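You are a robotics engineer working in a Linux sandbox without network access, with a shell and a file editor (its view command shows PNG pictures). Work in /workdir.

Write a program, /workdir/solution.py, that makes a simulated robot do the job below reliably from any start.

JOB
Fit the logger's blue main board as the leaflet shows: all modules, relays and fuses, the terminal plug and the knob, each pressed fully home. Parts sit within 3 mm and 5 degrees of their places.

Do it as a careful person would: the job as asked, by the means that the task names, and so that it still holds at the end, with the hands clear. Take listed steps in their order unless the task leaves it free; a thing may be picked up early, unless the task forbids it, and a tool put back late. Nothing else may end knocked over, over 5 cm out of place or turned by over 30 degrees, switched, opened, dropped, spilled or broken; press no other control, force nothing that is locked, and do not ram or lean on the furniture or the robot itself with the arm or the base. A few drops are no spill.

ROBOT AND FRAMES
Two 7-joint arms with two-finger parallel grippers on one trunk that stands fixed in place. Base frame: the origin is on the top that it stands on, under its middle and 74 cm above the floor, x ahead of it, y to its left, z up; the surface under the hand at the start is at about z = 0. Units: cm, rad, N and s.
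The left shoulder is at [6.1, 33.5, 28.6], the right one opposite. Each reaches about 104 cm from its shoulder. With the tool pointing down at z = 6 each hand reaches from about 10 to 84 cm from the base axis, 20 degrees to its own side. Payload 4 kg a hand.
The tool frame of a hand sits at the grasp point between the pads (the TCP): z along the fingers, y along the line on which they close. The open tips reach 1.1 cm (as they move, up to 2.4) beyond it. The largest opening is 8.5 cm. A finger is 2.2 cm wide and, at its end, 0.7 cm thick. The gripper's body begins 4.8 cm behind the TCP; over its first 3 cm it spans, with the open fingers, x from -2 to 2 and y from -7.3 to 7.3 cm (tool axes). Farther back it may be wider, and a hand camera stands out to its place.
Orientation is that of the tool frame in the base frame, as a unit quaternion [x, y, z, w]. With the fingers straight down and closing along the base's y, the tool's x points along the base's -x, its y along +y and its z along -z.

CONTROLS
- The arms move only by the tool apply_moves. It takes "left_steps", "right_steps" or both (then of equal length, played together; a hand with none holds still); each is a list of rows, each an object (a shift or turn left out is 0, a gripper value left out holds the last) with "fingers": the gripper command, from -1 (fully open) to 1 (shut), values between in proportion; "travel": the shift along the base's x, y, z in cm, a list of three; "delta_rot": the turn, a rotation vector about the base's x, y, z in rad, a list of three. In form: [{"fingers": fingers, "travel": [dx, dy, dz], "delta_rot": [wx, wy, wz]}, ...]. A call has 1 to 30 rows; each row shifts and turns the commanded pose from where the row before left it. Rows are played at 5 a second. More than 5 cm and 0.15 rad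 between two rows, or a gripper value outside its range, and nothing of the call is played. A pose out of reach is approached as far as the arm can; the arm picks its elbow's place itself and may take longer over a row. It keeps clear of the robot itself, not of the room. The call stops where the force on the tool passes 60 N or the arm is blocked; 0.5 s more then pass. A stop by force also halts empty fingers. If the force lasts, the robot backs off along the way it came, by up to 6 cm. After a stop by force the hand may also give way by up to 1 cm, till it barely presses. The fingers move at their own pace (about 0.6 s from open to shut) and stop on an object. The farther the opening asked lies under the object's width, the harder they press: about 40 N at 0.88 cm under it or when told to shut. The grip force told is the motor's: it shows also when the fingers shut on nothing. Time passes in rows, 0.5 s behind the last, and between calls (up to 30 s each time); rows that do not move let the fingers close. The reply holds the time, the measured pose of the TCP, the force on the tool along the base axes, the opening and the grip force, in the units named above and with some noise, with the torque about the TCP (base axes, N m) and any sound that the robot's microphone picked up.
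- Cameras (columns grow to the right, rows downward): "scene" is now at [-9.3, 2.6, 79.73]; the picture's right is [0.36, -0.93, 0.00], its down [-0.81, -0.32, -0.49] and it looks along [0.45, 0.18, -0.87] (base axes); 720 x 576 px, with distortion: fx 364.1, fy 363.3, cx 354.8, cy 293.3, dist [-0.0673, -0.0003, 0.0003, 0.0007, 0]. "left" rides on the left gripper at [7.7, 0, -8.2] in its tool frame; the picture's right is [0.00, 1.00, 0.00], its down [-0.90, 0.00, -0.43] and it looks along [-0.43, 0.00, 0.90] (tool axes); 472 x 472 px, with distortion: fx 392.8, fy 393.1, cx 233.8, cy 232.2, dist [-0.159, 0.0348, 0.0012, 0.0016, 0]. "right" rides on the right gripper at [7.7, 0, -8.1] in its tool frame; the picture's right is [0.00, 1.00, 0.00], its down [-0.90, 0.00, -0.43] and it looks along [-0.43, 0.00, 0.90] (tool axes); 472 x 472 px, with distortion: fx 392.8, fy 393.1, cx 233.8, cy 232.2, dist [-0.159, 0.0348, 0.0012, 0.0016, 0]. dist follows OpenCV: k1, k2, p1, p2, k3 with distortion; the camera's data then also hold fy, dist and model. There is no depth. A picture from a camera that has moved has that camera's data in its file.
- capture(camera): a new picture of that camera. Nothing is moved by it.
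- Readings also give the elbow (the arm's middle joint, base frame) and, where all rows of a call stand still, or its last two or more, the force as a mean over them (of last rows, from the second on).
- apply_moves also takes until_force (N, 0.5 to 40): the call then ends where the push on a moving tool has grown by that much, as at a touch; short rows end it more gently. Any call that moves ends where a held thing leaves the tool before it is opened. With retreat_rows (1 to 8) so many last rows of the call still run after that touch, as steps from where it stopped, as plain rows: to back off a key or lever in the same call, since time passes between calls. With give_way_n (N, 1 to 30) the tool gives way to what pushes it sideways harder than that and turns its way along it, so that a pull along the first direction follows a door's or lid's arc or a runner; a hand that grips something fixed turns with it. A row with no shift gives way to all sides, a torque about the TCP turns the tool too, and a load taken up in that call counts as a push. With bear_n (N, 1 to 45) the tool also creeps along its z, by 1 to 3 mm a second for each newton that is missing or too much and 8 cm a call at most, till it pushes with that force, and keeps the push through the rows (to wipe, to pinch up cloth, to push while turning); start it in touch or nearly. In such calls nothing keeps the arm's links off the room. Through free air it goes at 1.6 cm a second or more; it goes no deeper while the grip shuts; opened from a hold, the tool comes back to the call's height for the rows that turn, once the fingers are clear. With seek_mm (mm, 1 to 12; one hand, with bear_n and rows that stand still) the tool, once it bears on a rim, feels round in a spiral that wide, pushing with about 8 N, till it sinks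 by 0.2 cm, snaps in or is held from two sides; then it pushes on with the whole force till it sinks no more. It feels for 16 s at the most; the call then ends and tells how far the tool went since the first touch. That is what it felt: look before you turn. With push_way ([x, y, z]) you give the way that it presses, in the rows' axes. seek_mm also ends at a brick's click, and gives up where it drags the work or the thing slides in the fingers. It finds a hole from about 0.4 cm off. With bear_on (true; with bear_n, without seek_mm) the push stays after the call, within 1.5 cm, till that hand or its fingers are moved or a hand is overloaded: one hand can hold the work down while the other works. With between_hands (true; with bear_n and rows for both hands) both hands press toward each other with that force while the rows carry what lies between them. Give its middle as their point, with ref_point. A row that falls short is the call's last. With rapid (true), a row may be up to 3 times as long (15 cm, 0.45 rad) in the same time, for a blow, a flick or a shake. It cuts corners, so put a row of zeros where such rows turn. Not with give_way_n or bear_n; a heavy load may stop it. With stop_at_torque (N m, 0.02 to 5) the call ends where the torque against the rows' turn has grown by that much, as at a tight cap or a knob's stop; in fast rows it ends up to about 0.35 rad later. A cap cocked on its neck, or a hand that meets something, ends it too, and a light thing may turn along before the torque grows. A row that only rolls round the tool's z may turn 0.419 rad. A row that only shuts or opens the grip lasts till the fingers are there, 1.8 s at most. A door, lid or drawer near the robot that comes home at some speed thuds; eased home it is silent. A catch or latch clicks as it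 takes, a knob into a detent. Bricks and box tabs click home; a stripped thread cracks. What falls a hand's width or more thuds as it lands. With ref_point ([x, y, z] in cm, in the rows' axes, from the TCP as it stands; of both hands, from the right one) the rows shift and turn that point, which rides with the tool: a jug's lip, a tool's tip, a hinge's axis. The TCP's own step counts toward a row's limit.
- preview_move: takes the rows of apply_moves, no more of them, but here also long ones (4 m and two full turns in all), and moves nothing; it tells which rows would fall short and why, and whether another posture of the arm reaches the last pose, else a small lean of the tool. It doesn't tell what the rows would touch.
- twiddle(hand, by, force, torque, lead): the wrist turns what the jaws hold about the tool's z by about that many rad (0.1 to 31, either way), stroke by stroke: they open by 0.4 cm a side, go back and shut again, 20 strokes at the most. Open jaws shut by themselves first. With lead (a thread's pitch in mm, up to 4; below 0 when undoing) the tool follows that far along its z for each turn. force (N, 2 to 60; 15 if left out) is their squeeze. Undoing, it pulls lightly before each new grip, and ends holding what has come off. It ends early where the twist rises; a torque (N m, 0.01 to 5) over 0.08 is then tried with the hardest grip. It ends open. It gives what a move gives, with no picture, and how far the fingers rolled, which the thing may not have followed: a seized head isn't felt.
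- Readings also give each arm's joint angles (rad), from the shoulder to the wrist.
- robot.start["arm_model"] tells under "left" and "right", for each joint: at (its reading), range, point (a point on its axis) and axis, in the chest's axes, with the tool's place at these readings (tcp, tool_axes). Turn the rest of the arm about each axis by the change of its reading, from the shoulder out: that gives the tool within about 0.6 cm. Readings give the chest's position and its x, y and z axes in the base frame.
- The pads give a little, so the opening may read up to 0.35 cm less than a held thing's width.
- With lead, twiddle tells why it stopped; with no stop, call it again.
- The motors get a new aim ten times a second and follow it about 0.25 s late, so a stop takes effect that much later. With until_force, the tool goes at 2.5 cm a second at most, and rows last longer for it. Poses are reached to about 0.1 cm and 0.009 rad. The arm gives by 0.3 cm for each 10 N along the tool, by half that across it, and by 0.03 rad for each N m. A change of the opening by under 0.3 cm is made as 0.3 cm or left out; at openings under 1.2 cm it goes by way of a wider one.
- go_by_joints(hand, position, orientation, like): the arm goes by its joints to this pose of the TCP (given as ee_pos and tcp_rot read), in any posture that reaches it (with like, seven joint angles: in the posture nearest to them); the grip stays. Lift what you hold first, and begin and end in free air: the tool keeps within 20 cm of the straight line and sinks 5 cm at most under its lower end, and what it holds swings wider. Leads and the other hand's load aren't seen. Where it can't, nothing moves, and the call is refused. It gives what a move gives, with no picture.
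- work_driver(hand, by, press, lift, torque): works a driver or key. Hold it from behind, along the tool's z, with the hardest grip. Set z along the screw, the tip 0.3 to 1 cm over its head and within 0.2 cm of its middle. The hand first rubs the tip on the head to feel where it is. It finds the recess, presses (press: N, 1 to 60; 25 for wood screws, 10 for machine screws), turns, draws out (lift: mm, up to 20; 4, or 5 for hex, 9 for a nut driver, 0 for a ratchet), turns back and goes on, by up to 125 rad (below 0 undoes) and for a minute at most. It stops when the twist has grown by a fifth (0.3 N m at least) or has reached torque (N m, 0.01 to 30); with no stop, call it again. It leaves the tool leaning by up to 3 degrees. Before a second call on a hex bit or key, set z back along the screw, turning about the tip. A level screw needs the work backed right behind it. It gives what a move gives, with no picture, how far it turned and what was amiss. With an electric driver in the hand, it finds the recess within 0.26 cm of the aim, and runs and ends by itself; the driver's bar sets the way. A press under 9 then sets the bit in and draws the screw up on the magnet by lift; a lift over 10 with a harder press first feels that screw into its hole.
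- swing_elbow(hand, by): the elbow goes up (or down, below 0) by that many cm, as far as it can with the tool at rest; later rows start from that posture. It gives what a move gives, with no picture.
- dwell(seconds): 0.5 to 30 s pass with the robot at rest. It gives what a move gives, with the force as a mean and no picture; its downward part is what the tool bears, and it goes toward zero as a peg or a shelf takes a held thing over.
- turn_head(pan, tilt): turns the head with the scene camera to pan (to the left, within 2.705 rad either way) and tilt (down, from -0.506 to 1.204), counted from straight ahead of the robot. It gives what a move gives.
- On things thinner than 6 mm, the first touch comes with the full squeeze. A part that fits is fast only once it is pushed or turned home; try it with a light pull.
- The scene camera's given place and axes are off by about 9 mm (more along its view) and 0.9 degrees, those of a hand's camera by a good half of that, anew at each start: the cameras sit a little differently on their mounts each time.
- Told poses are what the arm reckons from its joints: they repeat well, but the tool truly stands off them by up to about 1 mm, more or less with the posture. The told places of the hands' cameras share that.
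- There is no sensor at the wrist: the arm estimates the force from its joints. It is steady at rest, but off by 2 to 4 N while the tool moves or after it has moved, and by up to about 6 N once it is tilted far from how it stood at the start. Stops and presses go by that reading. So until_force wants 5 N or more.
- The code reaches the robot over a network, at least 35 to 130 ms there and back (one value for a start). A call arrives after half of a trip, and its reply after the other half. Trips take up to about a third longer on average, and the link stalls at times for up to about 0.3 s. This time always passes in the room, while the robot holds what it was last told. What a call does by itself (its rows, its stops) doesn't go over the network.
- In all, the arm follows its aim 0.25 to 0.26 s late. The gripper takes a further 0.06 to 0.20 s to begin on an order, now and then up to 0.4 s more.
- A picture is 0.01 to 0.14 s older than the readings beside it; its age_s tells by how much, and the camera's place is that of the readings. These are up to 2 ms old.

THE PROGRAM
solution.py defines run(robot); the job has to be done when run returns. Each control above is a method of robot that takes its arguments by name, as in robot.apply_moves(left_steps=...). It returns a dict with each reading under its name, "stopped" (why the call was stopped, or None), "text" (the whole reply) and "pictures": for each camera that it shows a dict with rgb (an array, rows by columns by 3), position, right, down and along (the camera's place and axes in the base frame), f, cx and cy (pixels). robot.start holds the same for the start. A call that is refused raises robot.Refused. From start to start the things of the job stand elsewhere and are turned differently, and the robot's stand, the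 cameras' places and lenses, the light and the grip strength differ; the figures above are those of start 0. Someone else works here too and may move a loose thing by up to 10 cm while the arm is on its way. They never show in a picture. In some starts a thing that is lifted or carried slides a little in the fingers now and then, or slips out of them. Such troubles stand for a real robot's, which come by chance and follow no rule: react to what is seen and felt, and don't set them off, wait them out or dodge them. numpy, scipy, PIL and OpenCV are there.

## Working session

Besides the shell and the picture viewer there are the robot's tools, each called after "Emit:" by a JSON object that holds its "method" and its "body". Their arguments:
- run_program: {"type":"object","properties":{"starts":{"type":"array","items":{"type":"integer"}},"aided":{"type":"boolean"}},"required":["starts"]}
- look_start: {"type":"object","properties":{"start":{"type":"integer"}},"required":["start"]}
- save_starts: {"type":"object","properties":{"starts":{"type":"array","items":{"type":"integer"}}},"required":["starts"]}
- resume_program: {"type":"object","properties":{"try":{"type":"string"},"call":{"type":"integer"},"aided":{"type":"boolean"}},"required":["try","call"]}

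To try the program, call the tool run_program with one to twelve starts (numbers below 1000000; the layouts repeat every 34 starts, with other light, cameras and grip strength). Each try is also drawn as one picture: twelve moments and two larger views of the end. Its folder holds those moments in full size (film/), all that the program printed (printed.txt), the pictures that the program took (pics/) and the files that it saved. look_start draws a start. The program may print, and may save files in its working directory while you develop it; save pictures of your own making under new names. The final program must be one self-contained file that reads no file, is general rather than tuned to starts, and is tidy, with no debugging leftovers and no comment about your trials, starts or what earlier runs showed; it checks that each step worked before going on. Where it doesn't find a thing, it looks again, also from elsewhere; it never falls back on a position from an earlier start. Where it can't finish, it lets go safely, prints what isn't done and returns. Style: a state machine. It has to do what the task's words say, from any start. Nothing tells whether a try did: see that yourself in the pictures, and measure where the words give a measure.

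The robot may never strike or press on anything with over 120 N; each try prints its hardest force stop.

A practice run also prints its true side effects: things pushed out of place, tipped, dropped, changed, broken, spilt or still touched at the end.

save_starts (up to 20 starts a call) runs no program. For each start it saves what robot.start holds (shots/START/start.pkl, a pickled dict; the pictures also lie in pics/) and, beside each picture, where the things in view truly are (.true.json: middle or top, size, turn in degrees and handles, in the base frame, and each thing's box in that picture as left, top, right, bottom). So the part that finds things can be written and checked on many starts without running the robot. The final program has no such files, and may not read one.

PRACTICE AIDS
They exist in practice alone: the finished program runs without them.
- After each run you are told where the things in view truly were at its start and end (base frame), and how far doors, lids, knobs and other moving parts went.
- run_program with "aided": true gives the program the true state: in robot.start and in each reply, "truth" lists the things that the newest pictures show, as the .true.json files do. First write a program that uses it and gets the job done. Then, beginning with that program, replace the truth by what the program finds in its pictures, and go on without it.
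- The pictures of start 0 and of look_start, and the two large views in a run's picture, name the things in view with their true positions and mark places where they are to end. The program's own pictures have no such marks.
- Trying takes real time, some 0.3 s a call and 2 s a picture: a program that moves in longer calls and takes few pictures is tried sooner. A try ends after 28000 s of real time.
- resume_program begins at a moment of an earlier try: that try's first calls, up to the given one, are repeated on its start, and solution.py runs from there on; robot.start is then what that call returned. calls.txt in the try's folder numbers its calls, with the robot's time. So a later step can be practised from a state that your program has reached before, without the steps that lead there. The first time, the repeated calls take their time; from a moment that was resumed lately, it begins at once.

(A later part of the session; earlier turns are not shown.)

```bash
cd /workdir; cat src/35_search.py
```

```text
# ---------------------------------------------------------------------------- finding things by colour and shape

CODE_LOW, CODE_STEP, CODE_SHAPE = np.array([-1.7, -1.9, 2.0]), np.array([0.045, 0.045, 0.125]), (84, 80, 32)
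TELLING = 3.0
BOX_RIM = np.array([p for p in itertools.product((-1, -0.5, 0, 0.5, 1), repeat=3) if np.sum(np.abs(p) == 1) >= 2])


def colour_codes(rgb):
    """Cells of a table over two hues and the brightness."""
    red, green, blue = np.moveaxis(np.maximum(rgb, 0) + 8, -1, 0)
    place = np.log(np.stack([red / green, blue / green, (red + green + blue) / 3], -1))
    cells = np.rint((place - CODE_LOW) / CODE_STEP).astype(int)
    return np.ravel_multi_index(tuple(np.moveaxis(cells, -1, 0)), CODE_SHAPE, mode="clip")


@lru_cache(None)
def misfit_table(paint):
    """How badly each colour suits a paint that may lie in shade, catch light from the mat or shine."""
    if PAINTS[paint] == "mat":
        looks = [(0.5, 1.5, [0], [0], 0.0), (0.25, 2.0, [0, 6], [0, 0.5], 0.7), (0.04, 0.25, [0], [0, 0.5, 1], 2.0)]
    else:
        brightest = 2.3 if PAINTS[paint] == "steel" else 1.35
        looks = [(0.3, brightest, [0, 5, 10], [0, 0.5], 0.0), (0.1, 2.3, [0, 10, 20, 35], [0, 0.5, 1], 1.5)]
    mirrored = PALETTE[PAINTS.index("board")] if PAINTS[paint] == "mirror" else PALETTE[paint]
    colours = np.unique(np.linspace(PALETTE[paint], mirrored, 20), axis=0)
    table = np.full(CODE_SHAPE, 6.0, np.float32)
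    for darkest, brightest, hazes, tints, rarity in looks:
        free = np.ones(CODE_SHAPE, bool)
        shades = np.geomspace(darkest, brightest, 60)[:, None, None] * colours
        for haze, tint in itertools.product(hazes, tints):
            free.flat[colour_codes(shades * (1 - tint * np.array([0.16, 0, 0.18])) + haze)] = False
        table = np.minimum(table, 0.5 * distance_transform_edt(free, 0.5) ** 2 + rarity)
    return table.astype(np.float32).ravel()


def paint_boxes(image, picture, boxes, values):
    """Draws boxes in their order."""
    rims = boxes.middle[:, None] + (BOX_RIM * boxes.half[:, None]) @ boxes.axes.transpose(0, 2, 1)
    for pixels, value in zip(picture.project(rims), np.broadcast_to(values, len(boxes))):
        pixels = pixels[pixels[:, 0] > -999]
        if len(pixels) > 2:
            cv2.fillConvexPoly(image, cv2.convexHull(np.rint(pixels * 8).astype(np.int32)), int(value), shift=3)


def paint_balls(image, picture, balls, value):
    for ball in balls:
        way = ball[:3] - picture.eye
        if np.linalg.norm(way) > 1.05 * ball[3] and unit(way) @ picture.pose[:3, 2] > 0.2:
            ring = np.array([level(angle) for angle in np.arange(12) * np.pi / 6]) @ lifting(unit(way))
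            pixels = picture.project(ball[:3] + ring * ball[3] * 1.1)
            cv2.fillConvexPoly(image, cv2.convexHull(np.rint(pixels[pixels[:, 0] > -999]).astype(np.int32)), value)


def lookup(picture, image, points):
    """An image's values where points show in the picture, and 0 for points outside it."""
    pixels = np.rint(picture.project(points)).astype(int)
    column, row = np.moveaxis(np.clip(pixels, 0, picture.size - 1), -1, 0)
    return image[row, column] * picture.inside(pixels)


def widened(mask, pixels):
    return cv2.dilate(mask.astype(np.uint8), np.ones((2 * int(pixels) + 1,) * 2, np.uint8)) > 0


class Evidence:
    """Pixel by pixel, how much better a paint explains a picture than the mat and the known things do."""

    def __init__(self, picture, seen, known=()):
        self.picture, self.seen, self.codes, self.maps = picture, seen, colour_codes(picture.smooth), {}
        labels = np.zeros(seen.shape, np.uint8)
        if known:
            boxes = Boxes.join(thing.kind.model.boxes.moved(thing.place) for thing in known)
            paints = np.concatenate([thing.kind.model.paints for thing in known])
            order = np.argsort(boxes.corners()[:, :, 2].max(1), kind="stable")
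            paint_boxes(labels, picture, boxes[order], paints[order])
        self.backdrop = np.full(seen.shape, 6.0, np.float32)
        for paint in np.unique(labels):
            there = widened(labels == paint, 2 + 0.15 * picture.scale(picture.on_plane(picture.centre)[0]))
            self.backdrop[there] = np.minimum(self.backdrop[there], misfit_table(paint)[self.codes[there]])
        self.strange = np.clip(self.backdrop - 2.5, 0, TELLING) * seen

    def of(self, paint):
        if paint not in self.maps:
            self.maps[paint] = np.clip(self.backdrop - misfit_table(paint)[self.codes], -TELLING, TELLING) * self.seen
        return self.maps[paint]

    def of_any(self, paints):
        return np.max([self.of(paint) for paint in paints], axis=0).clip(0)

    def seeds(self, kind, height, count, least=0.5):
        """Where the colours of a kind gather: points at a height."""
        picture = self.picture
        blur = 0.3 * kind.model.radius * picture.scale(picture.on_plane(picture.centre, height)[0])
        heat = cv2.GaussianBlur(self.of_any(kind.telling), (0, 0), max(blur, 1.0))
        for _ in range(count):
            _, top, _, pixel = cv2.minMaxLoc(heat)
            if top < least:
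                return
            cv2.circle(heat, pixel, int(3.5 * blur) + 2, 0, -1)
            yield picture.on_plane(np.array(pixel, float), height)[0]

    def judge(self, kind, place):
        """The evidence that a thing at this place explains (cm2), and how well it fills its outline and no more."""
        model, picture = kind.model, self.picture
        middle = carry(place, model.middle)
        scale = picture.scale(middle)
        reach = 1.3 * (model.radius + 0.7) * scale
        step = max(1, int(reach / 45))
        steps = np.arange(-reach, reach, step)
        pixels = np.rint(picture.project(middle) + np.stack(np.meshgrid(steps, steps), -1)).astype(int)
        paints = model.hits(place, picture.eye, picture.rays(pixels))[0].reshape(pixels.shape[:2])
        at = tuple(np.moveaxis(np.clip(pixels, 0, picture.size - 1)[..., ::-1], -1, 0))
        inside, seen = paints >= 0, picture.inside(pixels) & self.seen[at]
        if not (inside & seen).any():
            return Verdict(0.0, -1.0, 0.0)
        gain = sum(self.of(paint)[at][seen & (paints == paint)].sum() for paint in model.palette)
        ring = widened(inside, 0.6 * scale / step + 2) & ~widened(inside, 0.15 * scale / step + 1)
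        spill = np.where(seen, self.strange[at], 0.5)[ring].mean()
        return Verdict(gain * (step / scale) ** 2, (gain / (inside & seen).sum() - 2 * spill) / TELLING,
                       seen[inside].mean())


@dataclass
class Verdict:
    gain: float
    quality: float
    in_view: float


class Patch:
    """The evidence round a point on a coarse grid, against which a model is tried in many rotations."""

    def __init__(self, evidence, model, point, cells, slack):
        self.picture, self.model, self.point = evidence.picture, model, point
        self.step = max(1.0, model.radius * self.picture.scale(point) / cells)
        self.centre, self.paints = self.picture.project(point), model.palette
        self.rays = self.picture.rays(self.grid(int(1.25 * cells)))
        self.shifts = self.grid(slack).reshape(-1, 2)
        area, side = self.grid(int(1.25 * cells) + slack).astype(np.float32), 2 * int(1.25 * cells) + 1
        maps = np.stack([cv2.remap(cv2.blur(evidence.of(paint), (int(self.step / 2) * 2 + 1,) * 2), area, None,
                                   cv2.INTER_LINEAR) for paint in self.paints], -1)
        self.windows = np.lib.stride_tricks.sliding_window_view(maps, (side, side), (0, 1)).reshape(len(self.shifts), -1)

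    def grid(self, count):
        steps = np.arange(-count, count + 1) * self.step
        return self.centre + np.stack(np.meshgrid(steps, steps), -1)

    def match(self, rotations):
        """For each rotation the best score and the ray on which the model's middle then lies."""
        places = [self.model.placed(rotation, self.point) for rotation in rotations]
        stencils = [(self.model.hits(place, self.picture.eye, self.rays)[0] == self.paints[:, None]).ravel()
                    for place in places]
        scores = np.array(stencils, np.float32) @ self.windows.T * (self.step / self.picture.scale(self.point)) ** 2
        return scores.max(1), unit(self.picture.rays(self.shifts[scores.argmax(1)]))


def crossing(eyes, rays):
    """The point nearest to several lines of sight."""
    across = np.eye(3) - rays[:, :, None] * rays[:, None]
    return np.linalg.solve(across.sum(0), np.einsum("nij,nj->i", across, eyes))


def guesses(views, model, ups, point, count):
    """Likely poses near a point: lying on the table if there is one view, anywhere if there are more."""
    eyes = np.array([view.picture.eye for view in views])

    def best(patches, rotations):
        scores, rays = zip(*(patch.match(rotations) for patch in patches))
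        scores, rays = np.sum(scores, 0), np.array(rays)
        for index in np.argsort(-scores):
            if len(views) > 1:
                yield model.placed(rotations[index], crossing(eyes, rays[:, index]))
            else:
                height, ray = carry(model.laid(rotations[index], 0, 0), model.middle)[2], rays[0, index]
                yield model.laid(rotations[index], *(eyes[0] + ray * (height - eyes[0, 2]) / ray[2])[:2])

    rotations = [turn(EZ * yaw) @ lifting(up) for up in ups for yaw in np.arange(20) * np.pi / 10]
    chosen = []
    for place in best([Patch(view, model, point, 11, 9) for view in views], rotations):
        if all(np.trace(place[:3, :3] @ other[:3, :3].T) < 2.7 for other in chosen):
            chosen.append(place)
        if len(chosen) == count:
            break
    axes = np.eye(3) if len(views) > 1 else [EZ]
    for place in chosen:
        for angle in (0.13, 0.08, 0.04) if len(views) > 1 else (0.11, 0.04):
            patches = [Patch(view, model, carry(place, model.middle), 18, 4) for view in views]
            place = next(best(patches, [turn(np.dot(signs, axes) * angle) @ place[:3, :3]
                                        for signs in itertools.product((0, -1, 1), repeat=len(axes))]))
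        yield place


ON_TABLE = looseness(np.eye(4), (0.5, 0.5, 0.01), (0.001, 0.001, 0.2))
ANYWHERE = looseness(np.eye(4), (0.4, 0.4, 0.4), (0.2, 0.2, 0.2))
ALL_SIDES = np.array([level(2.4 * k) * np.sqrt(1 - z * z) + z * EZ for k, z in enumerate(np.linspace(-0.98, 0.98, 50))])


@dataclass
class Sighting:
    kind: Kind
    fit: Fit
    gain: float
    quality: float

    @property
    def place(self):
        return self.fit.place

    @property
    def merit(self):
        return self.gain * (0.5 + self.fit.support)

    @property
    def score(self):
        """How well colours and edges agree with the model, up to 1."""
        return min((self.quality + self.fit.support) / 2, self.quality + 0.25)


def examine(views, kind, place, prior, reach=0.25, backdrop="mat"):
    """Fits a kind of thing near a place and judges the outcome."""
    pictures = [view.picture for view in views]
    widest = max(3.0, reach * pictures[0].scale(place[:3, 3]))
    fit = fit_pose(pictures, kind.model, place, prior, (widest, 0.6 * widest + 0.8, 2.5, 2), backdrop)
    verdicts = [view.judge(kind, fit.place) for view in views]
    whole = max(verdict.in_view for verdict in verdicts) > 0.6
    quality = np.average([verdict.quality for verdict in verdicts], weights=[v.in_view + 1e-6 for v in verdicts])
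    return Sighting(kind, fit, sum(verdict.gain for verdict in verdicts), quality if whole else -1.0)


def search(views, kind, point, prior, reach=0.25):
    """The best sighting of a kind near a point, resting on the table (one view) or in any pose (more views)."""
    ups, count = (kind.sides, 4) if len(views) == 1 else ([*kind.sides, *ALL_SIDES], 6)
    found = [examine(views, kind, place, prior, reach) for place in guesses(views, kind.model, ups, point, count)]
    return max(found, key=lambda seen: seen.merit)


def fit_gripped(picture, model, tool, place):
    """Fits a part that the pads have just closed on; returns its pose and the model as this picture shows it."""
    prior = looseness(tool, (0.03, 0.1, 0.03), (0.02, 0.003, 0.02))
    prior[2, 2] += 0.02 ** -2
    fit = fit_pose([picture], model, place, prior, (7, 5, 3, 2), None)
    return fit, model.as_seen(measure_edges(picture, model, fit.place, 3, None))


def fit_held(picture, model, tool, place):
    """Follows a part between the pads: where it was, unless the picture agrees clearly better with a slide."""
    def fit(start, spread, swing, reaches):
        return fit_pose([picture], model, start, looseness(tool, (spread, 0.1, spread), (0.01, swing, 0.01)), reaches, None)

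    near = fit(place, 0.015, 0.003, (5, 3, 2))
    if near.support > 0.85 or len(model.points) < 40:
        return near
    middle = carry(place, model.middle)
    across = np.cross(unit(middle - picture.eye), tool[:3, 1])
    starts = [nudge(np.r_[across * shift, tool[:3, 1] * swing], middle) @ place
              for shift in np.linspace(-0.8, 0.8, 9) for swing in (-0.15, 0, 0.15)]
    rough = sorted((fit(start, 0.2, 0.05, (5, 3)) for start in starts), key=lambda found: -found.count)
    far = max((fit(found.place, 0.2, 0.05, (3, 2, 2)) for found in rough[:4]), key=lambda found: found.count)
    return far if far.support > max(near.support + 0.15, 0.55) and far.count > near.count else near


def fit_watched(pictures, model, own_model, tool, place):
    """Fits a part between the pads in the hand's own picture, which leaves its distance open, and one from the side."""
    middle, prior = carry(place, model.middle), looseness(tool, (0.2, 0.1, 0.2), (0.01, 0.07, 0.01))
    along = unit(middle - pictures[0].eye)
    steps = [np.r_[along * shift, tool[:3, 1] * swing] for shift in (0, -0.3, 0.3, -0.6, 0.6) for swing in (0, -0.17, 0.17)]
    fits = [fit_pose(pictures, model, nudge(step, middle) @ place, prior, (5, 3, 2, 2), None, own_model) for step in steps]
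    return max(fits, key=lambda fit: fit.surplus - 8 * np.linalg.norm(difference(fit.place, place, middle) * (1, 1, 1, 4, 4, 4)))


def differing(model, places, eye, cells=48):
    """Points round a model, the area that each stands for, and the paints seen there for each of its places."""
    middle = carry(places[0], model.middle)
    steps = np.linspace(-model.radius, model.radius, cells)
    points = middle + np.stack(np.meshgrid(steps, steps, [0]), -1).reshape(-1, 3) @ lifting(unit(eye - middle))
    return points, (steps[1] - steps[0]) ** 2, [model.hits(place, eye, points - eye)[0] for place in places]


def telling_apart(kind, place, eye):
    """How different a thing and its double look from a point."""
    _, area, (own, other) = differing(kind.model, (place, place @ kind.double), eye)
    return area * np.linalg.norm(PALETTE[own.clip(0)] - PALETTE[other.clip(0)], axis=1).clip(0, 120).sum() / 120


def preference(view, kind, place):
    """How much better a view's colours suit a place than its double, where the two differ (cm2)."""
    picture = view.picture
    points, area, paints = differing(kind.model, (place, place @ kind.double), picture.eye, 120)
    telling = (paints[0] != paints[1]) & lookup(picture, view.seen, points) & picture.shows(points)
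    codes, backdrop = (lookup(picture, image, points[telling]) for image in (view.codes, view.backdrop))
    misfits = [np.array([misfit_table(paint)[code] if paint >= 0 else behind
                         for paint, code, behind in zip(shown[telling], codes, backdrop)]) for shown in paints]
    return area * np.clip(misfits[1] - misfits[0], -TELLING, TELLING).sum()


def solder_preference(view, kind, place):
    """The same for the upright display, from the lengths of its two rows of solder dots."""
    picture, (spacing, long, short), total = view.picture, KEYS["display"], 0.0
    along = np.arange(-3.3, 3.3, 0.04)
    zones = [np.abs(along) < short / 2 - 0.1, np.abs(np.abs(along) - (long + short) / 4) < (long - short) / 4 - 0.12,
             np.abs(along) > long / 2 + 0.25]
    for side in (1, -1):
        points = carry(place, [[(x, side * spacing + y, CARD_TOP + 0.03) for x in along] for y in (0, -0.07, 0.07)])
        free = kind.model.boxes.moved(place).entry(picture.eye, points[0] - picture.eye).min(1) > 1
        if (free & picture.shows(points[0])).mean() > 0.95:
            red = picture.sample(picture.project(points))[..., 0].max(0)
            dotted, doubtful, bare = (red[zone].mean() for zone in zones)
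            total += side * np.clip(doubtful - (dotted + bare) / 2, -abs(dotted - bare), abs(dotted - bare)) / 6
    return total


def lead_over_double(views, kind, place, double):
    """How much better the views suit a fitted place than its double, which is fitted too; 1 is a clear lead."""
    judge = solder_preference if kind is KINDS["display"] and place[2, 2] > 0.8 else preference
    return sum(judge(view, kind, place) - judge(view, kind, double) for view in views) / 2
```

```bash
cd /workdir; cat src/50_world.py src/60_rig.py
```

```text
# ---------------------------------------------------------------------------- what is where

TABLE_TOP = Boxes.of([(-200, 200, -200, 200, -20, 0)])
SURE, LIKELY = 0.58, 0.4    # scores of sightings
NEAR_BOARD = looseness(np.eye(4), (0.3, 0.3, 0.1), (0.004, 0.004, 0.02))
STILL_THERE = looseness(np.eye(4), (0.2, 0.2, 0.07), (0.001, 0.001, 0.1))
STILL_PROPPED = looseness(np.eye(4), (0.15, 0.15, 0.15), (0.01, 0.01, 0.03))


@dataclass(eq=False)
class Station:
    """A pose in which a part rests: on the "table", "propped" up, or at a socket of the "board"."""
    place: np.ndarray
    where: str = "table"
    cost: float = 0.0
    socket: np.ndarray = None


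@dataclass(eq=False)
class Thing:
    """A thing at a place; lead is how sure it is that it doesn't lie the other way round."""
    kind: Kind
    place: np.ndarray
    where: str = "table"
    checked: bool = False
    lead: float = 0.0

    @property
    def middle(self):
        return carry(self.place, self.kind.model.middle)

    @property
    def solid(self):
        return self.kind.model.solid.moved(self.place)

    def overlaps(self, other, depth):
        return self.solid.clearance(np.eye(4)[None], other.solid)[0] < -depth


def resting(kind, place):
    """The nearest pose in which a thing rests on the table, if it is near enough to be that; else None."""
    up, middle = place[2, :3], carry(place, kind.model.middle)
    side = kind.nearest_side(up)
    laid = kind.model.laid(lifting(place[:3, :3] @ side) @ place[:3, :3], *middle[:2])
    slant, lift = np.arccos(min(side @ up, 1)), middle[2] - carry(laid, kind.model.middle)[2]
    return laid if slant < 0.04 + 0.16 / kind.model.radius and lift < 0.45 else None


class World:
    """The room, the board with the steps that are fitted, the loose things, and where looking may pay."""

    def __init__(self):
        self.table = self.leaflet = self.board = self.overview = None
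        self.walls, self.felt, self.loose, self.fitted = Boxes(), Boxes(), [], set()
        self.leaflet_margin, self.changes = 3.5, []
        self.interest = np.zeros(CELLS.shape[:2], np.float32)

    def seat(self, step):
        return self.board @ SEATS[step]

    def assembly(self):
        """The board and what is fitted on it."""
        board = [] if self.board is None else [Thing(BOARD_KIND, self.board)]
        return board + [Thing(KINDS[STEPS[step][0]], self.seat(step)) for step in sorted(self.fitted)]

    def things(self, without=None):
        return self.assembly() + [thing for thing in self.loose if thing is not without]

    def of_kind(self, kind):
        return [thing for thing in self.loose if thing.kind is kind]

    def wanted(self):
        """The kinds that should lie about, each as many times as it should."""
        return [KINDS["stand"], *(KINDS[name] for step, (name, _, _) in enumerate(STEPS) if step not in self.fitted)]

    def missing(self):
        return [kind for kind in dict.fromkeys(self.wanted()) if len(self.of_kind(kind)) < self.wanted().count(kind)]

    def leaflet_box(self, margin):
        return Boxes() if self.leaflet is None else LEAFLET.moved(self.leaflet).grown(margin)

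    def obstacles(self, without=None):
        return Boxes.join([TABLE_TOP, MAST, self.walls, self.felt, self.leaflet_box(self.leaflet_margin),
                           *(thing.solid for thing in self.things(without))])

    def note_obstacle(self, point):
        self.felt = Boxes.join([self.felt, Boxes.of([(-0.5, 0.5, -0.5, 0.5, 0, 0.5)]).moved(flat_pose(*point[:2], 0))])

    def goals(self, step):
        return [Station(self.seat(step) @ twin, "board", 0, SEATS[step] @ twin) for twin in KINDS[STEPS[step][0]].twins]

    def seen(self, picture, leaflet=True):
        """The pixels that show the table top or things on it."""
        hidden = np.zeros(picture.size[::-1], np.uint8)
        paint_boxes(hidden, picture, Boxes.join([picture.blind, self.leaflet_box(0.8) if leaflet else Boxes()]), 1)
        paint_balls(hidden, picture, picture.limbs, 1)
        return (hidden == 0) & self.table.mask(picture, 1.0)

    def masked(self, picture, without=None):
        """The picture without what the known things hide."""
        return picture.behind(*(thing.solid for thing in self.things(without)))

    def evidence(self, picture, without=None):
        return Evidence(picture, self.seen(picture), self.things(without))

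    def place_leaflet(self, picture, lead=12):
        seen = self.seen(picture.behind(BOARD.hull.grown(0.7).moved(self.board)), leaflet=False)
        self.leaflet = find_leaflet(picture, seen, self.table, self.board, self.leaflet, lead)

    def place_board(self, picture):
        """Looks for the board all over a picture; returns the sighting if it is there."""
        evidence = Evidence(picture, self.seen(picture, leaflet=False))
        found = [search([evidence], BOARD_KIND, point, ON_TABLE) for point in evidence.seeds(BOARD_KIND, DECK, 2)]
        best = max(found, key=lambda sighting: sighting.merit, default=None)
        if best is None or best.gain < 300:
            return None
        self.board = best.place
        return best

    def note_spots(self, pictures):
        """Makes what the head camera can't explain worth a look, and in a lesser way what it can't see."""
        views = [self.evidence(picture) for picture in pictures]
        strange = np.max([lookup(view.picture, cv2.erode(view.strange, np.ones((2, 2), np.uint8)), CELLS + 0.7 * EZ)
                          for view in views], axis=0)
        hidden = ~np.any([lookup(view.picture, view.seen, CELLS) for view in views], axis=0)
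        near = np.linalg.norm(CELLS - self.board[:3, 3], axis=2) < 52
        free = Boxes.join([MAST, self.leaflet_box(0.5)]).distance(CELLS).min(1).reshape(hidden.shape) > 0
        self.interest = ((strange.clip(0, 1) * (0.1 + near) + 0.02 * hidden * near + 0.001 + 0.002 * near)
                         * free * (self.table.inset(CELLS) > 3)).astype(np.float32)

    def note_changes(self, picture):
        """Compares a head picture with the last one: what has turned up unexplained is worth a look."""
        before, fitted = self.overview or (picture, self.fitted)
        self.overview = picture, set(self.fitted)
        known = np.zeros(picture.size[::-1], np.uint8)
        newly = [Thing(KINDS[STEPS[step][0]], self.seat(step)) for step in self.fitted - fitted]
        paint_boxes(known, picture, Boxes.join(thing.solid.grown(0.6) for thing in self.loose + newly), 1)
        change = (np.abs(picture.smooth - before.smooth) / (np.minimum(picture.smooth, before.smooth) + 40)).max(2)
        fresh = ((cv2.blur(change, (3, 3)) > 0.25) & ~mat_mask(picture) & (known == 0)
                 & self.seen(picture) & self.seen(before))
        count, _, stats, middles = cv2.connectedComponentsWithStats(widened(fresh, 1).astype(np.uint8))
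        for index in np.argsort(stats[1:count, cv2.CC_STAT_AREA]) + 1:
            if 30 < stats[index, cv2.CC_STAT_AREA] < 1500:
                point = picture.on_plane(middles[index], SOCKET_TOP)[0]
                self.changes.insert(0, point if self.on_board(point) else picture.on_plane(middles[index], 0.8)[0])
                self.hint(self.changes[0], 3, 2.0)

    def hint(self, point, reach, worth=0.1):
        self.interest += worth * (np.linalg.norm((CELLS - point)[..., :2], axis=2) < reach)

    def best_spot(self, least):
        """The point of the table most worth a look, unless none is worth the least."""
        worth = cv2.GaussianBlur(self.interest, (0, 0), 6) * 226
        return CELLS[np.unravel_index(worth.argmax(), worth.shape)] if worth.max() > least else None

    def tick_off(self, point, picture=None):
        self.interest[np.linalg.norm(CELLS - point, axis=2) < 9] *= 0.3
        if picture is not None:
            inner = cv2.erode(self.seen(picture).astype(np.uint8), np.ones((41, 41), np.uint8), borderValue=0)
            self.interest[(lookup(picture, inner, CELLS) > 0) & (np.linalg.norm(CELLS - picture.eye, axis=2) < 45)] = 0

    def forget(self, thing):
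        if thing in self.loose:
            self.loose.remove(thing)

    def plain(self, picture, point):
        """Whether a picture looks down on a point from near enough to judge what lies there."""
        way = picture.eye - point
        return np.linalg.norm(way) < 48 and unit(way)[2] > 0.55 and picture.shows(point, 8)[0]

    def observe(self, picture, busy=None):
        """Confirms or forgets the loose things in a picture, but for a busy one, and adds new ones."""
        bare = Evidence(picture, self.seen(picture), self.assembly())
        for thing in [thing for thing in self.loose if thing is not busy and self.plain(picture, thing.middle)]:
            if bare.judge(thing.kind, thing.place).in_view > 0.95:
                sighting = examine([bare], thing.kind, thing.place, ON_TABLE)
                if sighting.quality < 0:
                    self.forget(thing)
                    self.hint(thing.middle, 11)
                elif sighting.score > SURE and not thing.checked:
                    thing.place = sighting.place
        evidence, board = self.evidence(picture), BOARD.hull.moved(self.board)
        found = [search([evidence], kind, point, ON_TABLE) for kind in dict.fromkeys(self.wanted())
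                 for point in evidence.seeds(kind, 0.8, 3) if self.plain(picture, point) and board.distance(point) > 0]
        for sighting in sorted(found, key=lambda sighting: -sighting.merit):
            thing = Thing(sighting.kind, sighting.place)
            if sighting.score > SURE and not any(thing.overlaps(other, 0.25) for other in self.things()):
                self.loose.append(thing)

    def on_board(self, point):
        return BOARD.hull.moved(self.board).distance(point)[0, 0] < 1.5

    def suspects(self, picture, kind, anywhere):
        """Points in a picture where a kind of part may lie although it doesn't show as lying flat on the table."""
        self.changes = [point for point in self.changes if not any(
            np.linalg.norm(point - thing.middle) < thing.kind.model.radius for thing in self.loose)]
        coloured = [point for point in self.evidence(picture).seeds(kind, 1.2, 3, 1.0)
                    if anywhere or not (self.on_board(point) or self.leaflet_box(2.0).distance(point).min() < 0)]
        return [point for point in self.changes + coloured if self.plain(picture, point)]

    def confirm(self, part, picture):
        """Whether a part is still in its place; the place is then made to suit this picture."""
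        view = self.evidence(picture, part)
        sighting = examine([view], part.kind, part.place, STILL_THERE if part.where == "table" else STILL_PROPPED)
        quality = view.judge(part.kind, sighting.place).quality
        if sighting.fit.support < 0.5 and (quality < 0 or sighting.fit.support + quality < 0.45):
            return False
        part.place = sighting.place
        return True

    def settle(self, part, step, pictures):
        """Tells what a measured part rests on."""
        part.checked, part.where, laid = True, "propped", resting(part.kind, part.place)
        part.place = raised(part.place, max(-part.solid.bottom(), 0))
        if laid is not None:
            flat = Thing(part.kind, fit_pose(pictures, part.kind.model, laid, ON_TABLE, (4, 3, 2, 2)).place)
            if not any(flat.overlaps(other, 0.2) for other in self.things(part)):
                part.place, part.where = flat.place, "table"
        for station in self.goals(step):
            off = difference(part.place, station.place, station.place[:3, 3])
            if np.hypot(*off[:2]) < 0.3 and off[2] < part.kind.lead - 0.25 and np.linalg.norm(off[3:]) < 0.27:
                part.where = station.where

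    def sight_board(self, picture):
        """The board's pose as a close picture shows it, or None; a board that has shifted is followed."""
        picture = picture.behind(*(thing.solid.grown(0.1) for thing in self.loose))
        model = assembled(frozenset(self.fitted))
        fit = fit_pose([picture], model, self.board, NEAR_BOARD, (7, 4, 3, 2))
        if fit.support < 0.5:
            fit = max((fit_pose([picture], model, self.board @ flat_pose(x, y, 0), NEAR_BOARD, (10, 7, 4, 3, 2))
                       for x in (-0.6, 0, 0.6) for y in (-0.6, 0, 0.6)), key=lambda fit: fit.support)
        if fit.support < 0.42 or fit.count < 50:
            return None
        if np.abs(carry(fit.place, BOARD.low) - carry(self.board, BOARD.low))[:2].max() > 0.25:
            self.board = flattened(fit.place)
        return fit.place

    def register(self, picture):
        """Makes a close picture's camera suit the board's place; tells whether the board shows there."""
        shown = self.sight_board(picture)
        if shown is not None:
            picture.pose = self.board @ inverse(shown) @ picture.pose
        return shown is not None

    def height_over_seat(self, step, picture, part=None):
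        """How far above its home a slanting picture shows a step's part in its socket, or None if it isn't there."""
        kind, seat = KINDS[STEPS[step][0]], self.seat(step)
        others = [thing for thing in self.things(part) if not np.allclose(thing.place, seat)]
        view = Evidence(picture.behind(BOARD.solid.moved(self.board).grown(-0.1), *(t.solid for t in others[1:])),
                        self.seen(picture), others)
        prior = looseness(seat, (0.02, 0.02, 0.5), (0.03, 0.03, 0.02))
        best = max((examine([view], kind, raised(seat, share * kind.lead), prior, backdrop=None) for share in (0, 0.5, 1)),
                   key=lambda sighting: sighting.fit.support)
        there = best.fit.support > 0.5 and best.fit.count > 25 and best.gain > -0.8 * kind.model.radius ** 2
        return (best.place - seat)[2, 3] if there else None

    def measure(self, part, pictures):
        """Fits a part freely in several pictures; returns the sighting, and its lead over the part's double."""
        kind, views = part.kind, [self.evidence(picture, part) for picture in pictures]
        sighting = examine(views, kind, part.place, ANYWHERE)
        if sighting.score < 0.7:
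            points = [min(view.seeds(kind, part.middle[2], 3), key=lambda point: np.linalg.norm(point - part.middle),
                          default=part.middle) for view in views]
            eyes = np.array([picture.eye for picture in pictures])
            other = search(views, kind, crossing(eyes, unit(points - eyes)), ANYWHERE)
            sighting = max(sighting, other, key=lambda sighting: sighting.merit)
        if kind.double is None:
            return sighting, np.inf
        double = examine(views, kind, sighting.place @ kind.double, ANYWHERE)
        lead = lead_over_double(views, kind, sighting.place, double.place)
        for sign, found in ((1, sighting), (-1, double)):
            lead += sign * part.lead * (np.linalg.norm(difference(found.place, part.place)[3:]) < 0.6)
        return (sighting, lead) if lead > 0 else (double, -lead)
# ---------------------------------------------------------------------------- the robot

GIVE = 0.05         # how far the arm gives for each newton


class Setback(Exception):
    """A move or a check did not come out as it should."""


class Dropped(Setback):
    """The part has left the fingers."""


class Unreachable(Setback):
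    """No arm can get there."""


class Rig:
    """The robot's controls, with its latest readings, the commanded tool poses (aims) and the cameras' mounts."""

    def __init__(self, robot):
        self.robot, self.reply, self.snapped = robot, robot.start, False
        chest = np.array(robot.start["chest position"])
        self.chains = {hand: Chain(robot.start["arm_model"][hand], chest) for hand in HANDS}
        self.mounts = {camera: np.eye(4) for camera in (*HANDS, "scene")}
        self.gains = dict.fromkeys(self.mounts)
        self.aims = {hand: self.tool(hand) for hand in HANDS}
        self.cameras = {hand: inverse(self.tool(hand)) @ Picture(robot.start["pictures"][hand]).told for hand in HANDS}

    def call(self, control, **arguments):
        try:
            self.reply = getattr(self.robot, control)(**arguments)
        except self.robot.Refused as refusal:
            raise Unreachable(f"{control} was refused: {refusal}") from None
        self.snapped |= "snap" in str(self.reply.get("heard"))
        stopped = self.reply["stopped"]
        if stopped:
            self.aims = {hand: self.tool(hand) for hand in HANDS}
            if "left the tool" in stopped:
                raise Dropped("it has slipped out of the fingers")
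        return stopped

    def posture(self, hand):
        return np.array(self.reply[hand + "_joint angles"])

    def tool(self, hand):
        return pose(Rotation.from_quat(self.reply[hand + "_tcp_rot"]).as_matrix(), self.reply[hand + "_ee_pos"])

    def width(self, hand):
        return float(np.clip(self.reply[hand + "_width"], 0, FULL_OPENING))

    def stands_as(self, hand, q):
        """Whether the joints of an arm are where a posture puts them."""
        places = self.chains[hand].forward([self.posture(hand), q])[0]
        return np.linalg.norm(places[0] - places[1], axis=1).max() < 4 and np.abs(self.posture(hand) - q)[3:].max() < 0.3

    def picture(self, camera):
        hands = [hand_boxes(self.width(hand), 0.15)[:8] if hand == camera else hand_boxes(self.width(hand), 1.0, 0.2)
                 for hand in HANDS]
        blind = Boxes.join([MAST.grown(0.3), *(boxes.moved(self.tool(hand)) for hand, boxes in zip(HANDS, hands))])
        limbs = np.vstack([arm_balls(self.chains[hand], self.posture(hand))[:-2] for hand in HANDS]) + (0, 0, 0, 0.4)
        data = self.robot.capture(camera=camera)["pictures"][camera]
        picture = Picture(data, self.mounts[camera], self.gains[camera], blind, limbs)
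        self.gains[camera] = picture.gain
        return picture

    def turn_head(self, pan):
        self.call("turn_head", pan=float(pan), tilt=1.1)

    def rows(self, hand, rows, **options):
        return self.call("apply_moves", **{hand + "_steps": rows}, **options)

    def open(self, hand, width):
        """Sets the fingers; a width of 0 shuts them with full force."""
        if width == 0 or abs(width - self.width(hand)) > 0.25:
            self.rows(hand, [{"fingers": float(np.clip(1 - 2 * width / FULL_OPENING, -1, 1))}])

    def glide(self, hand, target, step=1.5, **options):
        """Moves the tool straight to a pose; tells why it stopped, if it did."""
        start = self.aims[hand]
        way = difference(target, start, start[:3, 3])
        shift, swing = way[:3], way[3:]
        count = int(np.clip(np.ceil(max(np.linalg.norm(shift) / step, np.linalg.norm(swing) / 0.08)), 1, 30))
        stopped = self.rows(hand, [{"travel": (shift / count).tolist(), "delta_rot": (swing / count).tolist()}] * count,
                            **options)
        if not stopped:
            self.aims[hand] = target
        elif "row's line" in stopped:
            done = (self.tool(hand) - start)[:3, 3] @ shift / max(shift @ shift, 1e-6)
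            self.aims[hand] = nudge(np.r_[shift * done, swing * np.clip(done, 0, 1)], start[:3, 3]) @ start
        return stopped

    def rise(self, hand, height, step=1.5, **options):
        return self.glide(hand, raised(self.aims[hand], height), step, **options)

    def sink(self, hand, target, force):
        """Glides down to a pose in two legs, the last one slow, unless it meets something; tells how far it is off."""
        way = self.aims[hand][:3, 3] - target[:3, 3]
        near = pose(place=way * min(1, 1.5 / np.linalg.norm(way))) @ target
        if not self.glide(hand, near, 0.5, until_force=force):
            self.glide(hand, target, 0.3, until_force=force)
        return np.linalg.norm((self.tool(hand) - target)[:3, 3])

    def ease_off(self, hand):
        """Takes the load off a tool that presses down."""
        lag = (self.tool(hand) - self.aims[hand])[2, 3]
        if lag > 0.08:
            self.rise(hand, lag)

    def take_posture(self, hand, q):
        tool = self.chains[hand].tool_pose(q)
        stopped = self.call("go_by_joints", hand=hand, position=tool[:3, 3].tolist(), like=q.tolist(),
                            orientation=Rotation.from_matrix(tool[:3, :3]).as_quat().tolist())
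        if stopped:
            raise Setback(stopped)
        self.aims[hand] = tool
        if not self.stands_as(hand, q):
            raise Setback("the arm took another posture than planned")
```

```bash
cd /workdir; sed -n 1,260p src/70_job.py
```

```text
# ---------------------------------------------------------------------------- the job

PATIENCE = 14       # setbacks allowed for each step
CLOSE, FAR = 17.0, 30.0     # how far a hand camera stays from what it measures, and from what it looks for
CLEAR_LEAD = 1.0    # the lead over its double that tells which way round a part lies
FEELING, SEATING, PRESSING = 7.0, 20.0, 34.0    # forces
SPOTS = [np.zeros(3), *(0.22 * level(k * np.pi / 3) for k in (0, 3, 1, 4, 2, 5))]     # round a socket's middle
ROUGH_BOARD = looseness(np.eye(4), (1.0, 1.0, 1.0), (0.03, 0.03, 0.1))
FLAT_BOARD = looseness(np.eye(4), (3.0, 3.0, 0.02), (0.0005, 0.0005, 0.2))
KNOWN_BOARD = looseness(np.eye(4), (0.02, 0.02, 0.02), (0.0005, 0.0005, 0.0005))


class Job:
    """The state machine: each state does one stage of the job, checks it and returns the next state."""

    def __init__(self, robot):
        self.rig, self.world = Rig(robot), World()
        self.mover = Mover(self.rig, self.world)
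        self.pan = robot.start["head pan, tilt"][0]
        self.step = self.part = self.move = self.trouble = None
        self.setbacks = self.moves = self.fumbles = self.misses = 0
        self.banned, self.duds, self.pressed, self.reviewed = set(), [], False, False

    def run(self):
        state = self.survey
        while state is not None:
            try:
                state = state()
            except Setback as setback:
                self.setbacks, self.trouble = self.setbacks + 1, setback
                state = self.after_setback(state)

    def after_setback(self, state):
        if isinstance(self.trouble, Dropped) and self.mover.hold:
            for reach, worth in ((5, 0.3), (12, 0.03), (22, 0.005)):
                self.world.hint(self.mover.held_place()[:3, 3], reach, worth)
            self.mover.hold = None
        if self.setbacks > PATIENCE:
            return self.finish
        return state if self.step is None else self.recover

    @property
    def kind(self):
        return KINDS[STEPS[self.step][0]]

    # -------------------------------------------------------------- getting to know the table

    def scan(self):
        """Head pictures to both sides and, last, of the middle."""
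        pictures = []
        for side in (-0.8, 0.8, 0.0):
            self.rig.turn_head(self.pan + side)
            pictures.append(self.rig.picture("scene"))
        return pictures

    def place_room(self, pictures):
        world = self.world
        world.table, world.leaflet = Table(pictures), None
        sighting = next(filter(None, map(world.place_board, pictures[::-1])), None)
        if sighting:
            world.place_leaflet(pictures[-1])
        world.walls = world.table.walls(world.leaflet)
        return sighting

    def survey(self):
        """Finds table, board and leaflet with the head camera and parks the arms."""
        sighting = self.place_room(self.scan())
        self.mover.choose_rests()
        self.mover.park(*HANDS, floor=UNSEEN_FLOOR)
        if not sighting:
            raise Setback("the main board is not to be seen")
        self.pan = heading(self.world.board[:3, 3] - HEAD[:3])
        if not self.place_room(self.scan()) or self.world.leaflet is None:
            raise Setback("the main board or the leaflet is not to be seen")
        return self.calibrate

    def calibrate_hand(self, hand):
        rig, world, tried, pictures, fits = self.rig, self.world, [], [], []

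        def novelty(cameras):
            turns = [np.einsum("nij,ij->n", cameras[:, :3, :3], picture.pose[:3, :3]) for picture in tried]
            return sum(4 * np.exp(trace - 3) for trace in turns)

        for _ in range(7):
            picture = self.mover.look(world.board[:3, 3] + 2.5 * EZ, 27, (0.55,) if pictures else (0, 0.3, 0.55),
                                      novelty, (hand,))
            tried.append(picture)
            view = Evidence(picture, world.seen(picture))
            sighting = search([view], BOARD_KIND, world.board[:3, 3] + DECK * EZ, ROUGH_BOARD, 0.7)
            if sighting.fit.support > 0.5:
                pictures.append(picture)
                fits.append(sighting.fit)
                rig.mounts[hand], world.board = calibrate(pictures, fits, flattened(sighting.place), FLAT_BOARD)
            if len(fits) == 4:
                break
        misses = [difference(picture.told @ rig.mounts[hand] @ inverse(picture.pose) @ fit.place, world.board,
                             world.board[:3, 3])[:3] for picture, fit in zip(pictures, fits)]
        if len(fits) < 4 or np.abs(misses).max() > 0.3:
            raise Setback(f"the {hand} camera's pictures of the board do not agree")

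    def calibrate(self):
        """Works out from pictures of the board how each camera sits on its mount."""
        rig, world = self.rig, self.world
        for hand in HANDS:
            self.calibrate_hand(hand)
        self.mover.park(*HANDS)
        pictures, board = self.scan(), world.board
        sighting = search([Evidence(pictures[-1], world.seen(pictures[-1]))], BOARD_KIND, board[:3, 3] + DECK * EZ,
                          ROUGH_BOARD)
        rig.mounts["scene"] = calibrate(pictures[-1:], [sighting.fit], board, KNOWN_BOARD)[0]
        for picture in pictures:
            picture.pose = picture.told @ rig.mounts["scene"]
        world.place_leaflet(pictures[-1], 0)
        world.table, world.leaflet_margin = Table(pictures), 1.5
        world.walls = world.table.walls(world.leaflet)
        world.note_spots(pictures)
        return self.take_stock

    def look_at(self, spot):
        """Notes what lies round a spot of the table; returns the picture, unless no hand gets there."""
        try:
            picture = self.mover.look(spot + EZ, FAR, (0, 0.35, 0.7), lambda cameras: 3 * (1 + cameras[:, 2, 2]))
        except Unreachable:
            self.world.tick_off(spot)
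            return None
        self.world.observe(picture)
        self.world.tick_off(spot, picture)
        return picture

    def take_stock(self):
        """Looks at all that stands out from the mat."""
        while self.world.missing() and (spot := self.world.best_spot(1.5)) is not None:
            self.look_at(spot)
        return self.next_step

    def review_room(self, picture):
        """Follows the board and the leaflet if they have been moved; tells whether the board shows in its old place."""
        world, before = self.world, self.world.board
        bare = picture.behind(*(thing.solid for thing in world.things()[1:]))
        fit = fit_pose([bare], BOARD, before, ON_TABLE, (3, 2, 2))
        shift = np.linalg.norm(difference(fit.place, before, before[:3, 3]) * (1, 1, 1, 0, 0, 10))
        unmoved = fit.support > 0.45 and fit.count > 40 and shift < 0.4
        if not unmoved:
            sighting = world.place_board(picture)
            if sighting and (sighting.fit.support < 0.45 or sighting.fit.count < max(300, fit.count)):
                world.board = before
        world.place_leaflet(picture)
        return unmoved

    def overlook(self):
        """Parks the arms and notes with the head camera what has changed."""
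        self.mover.park(*HANDS)
        picture = self.rig.picture("scene")
        self.review_room(picture)
        self.world.note_changes(picture)
        return self.find

    # -------------------------------------------------------------- one step of the leaflet

    def next_step(self):
        """Takes up the first step that isn't done."""
        self.step = next((step for step in range(len(STEPS)) if step not in self.world.fitted), None)
        self.setbacks = self.moves = self.fumbles = self.misses = 0
        self.banned, self.duds, self.world.changes = set(), [], []
        return self.final_check if self.step is None else self.overlook

    def look_round(self, least, anywhere):
        """Looks at one spot after another until it sees the part, or something that may be the part."""
        world, kind = self.world, self.kind
        while not world.of_kind(kind) and (spot := world.best_spot(least)) is not None:
            picture = self.look_at(spot)
            if picture is not None and not world.of_kind(kind):
                points = [point for point in world.suspects(picture, kind, anywhere)
                          if all(np.linalg.norm(point - dud) > 2.5 for dud in self.duds)]
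                world.loose += [Thing(kind, kind.model.placed(np.eye(3), point), "unclear") for point in points[:1]]

    def find(self):
        """Searches the likely spots, then what the head camera shows anew, then the rest of the table."""
        world = self.world
        for least, anywhere in ((0.6, False), (0.6, True), (0.15, True)):
            self.look_round(least, anywhere)
            if world.of_kind(self.kind):
                self.part = min(world.of_kind(self.kind), key=lambda part: (not part.checked, part.where != "table"))
                return self.inspect
            self.mover.park(*HANDS)
            world.note_spots(self.scan())
            world.hint(world.board[:3, 3], 10, 0.01)
        self.duds = []
        raise Setback("it is nowhere to be seen")

    def inspect(self):
        """Measures the part in close pictures until it is clear how it lies and which way round."""
        world, part, pictures = self.world, self.part, []

        def rate(cameras):
            cost = sameness(pictures, part.middle)(cameras)
            if part.kind.double is None or part.lead > CLEAR_LEAD:
                return cost
            telling = np.repeat([telling_apart(part.kind, part.place, eye) for eye in cameras[::8, :3, 3]], 8)
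            return cost + 3 * (1 - telling / telling.max())

        def look(*arguments):
            pictures.append(self.mover.look(part.middle, *arguments, without=part))
            if world.on_board(part.middle):
                world.register(pictures[-1])

        look(CLOSE + 3, (0, 0.3, 0.6), lambda cameras: 3 + 3 * cameras[:, 2, 2])
        world.observe(pictures[0], None if part.where == "table" else part)
        if part not in world.loose:
            raise Setback("it is no longer where it was")
        for _ in range(3):
            look(CLOSE, (0.5, 0.8, 1.1), rate)
            sighting, lead = world.measure(part, pictures)
            if sighting.score < LIKELY or lead > CLEAR_LEAD:
                break
        if sighting.score < LIKELY:
            self.duds.append(part.middle)
            world.forget(part)
            world.hint(part.middle, 11, 0.02)
            raise Setback("it can't be made out")
        part.place, part.lead = sighting.place, min(lead, 2 * CLEAR_LEAD)
        world.settle(part, self.step, pictures)
        return self.press if part.where == "board" else self.plan

    def plan(self):
        """Chooses the next move of the part."""
        world, part = self.world, self.part
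        self.review_room(self.rig.picture("scene"))
        self.move, self.moves, start = None, self.moves + 1, Station(part.place, part.where)
        if self.moves > 2 * PATIENCE:
            raise Setback("it does not come to lie so that it can be fitted")
        if self.fumbles % 3 < 2:
            self.move = self.mover.planner(part.kind, part, banned=self.banned).plan(start, world.goals(self.step))
        if self.move is None:
            rough = list(rough_clasps(part.kind.model, part.place))
            self.move = self.mover.planner(part.kind, part, rough=rough).tumble(start)
        self.fumbles += 1
        if self.move is None:
            self.banned = set()
            raise Setback("there is no way to take it")
        return self.approach

    def standoff(self, station, grip):
        """The tool pose from which the hand has a free way to the part at a station."""
        tool = self.mover.planner(self.kind, self.part).passage(self.move.hand, station, grip, self.move.width, SLACK)
        if tool is None:
            raise Setback("there is no room for the fingers")
        return tool

    def approach(self):
        """Checks from above that the part is still there, and brings the open fingers down round it."""
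        rig, world, part, move, hand = self.rig, self.world, self.part, self.move, self.move.hand
        rig.open(hand, move.width + GAPE)
        self.mover.travel(hand, move.postures[0])
        picture = rig.picture(hand)
        self.banned.add(move.key)
        if not world.confirm(part, picture):
            raise Setback("it doesn't show where it was measured")
        world.observe(picture, part)
        rig.glide(hand, self.standoff(Station(part.place, part.where), move.grip))
```

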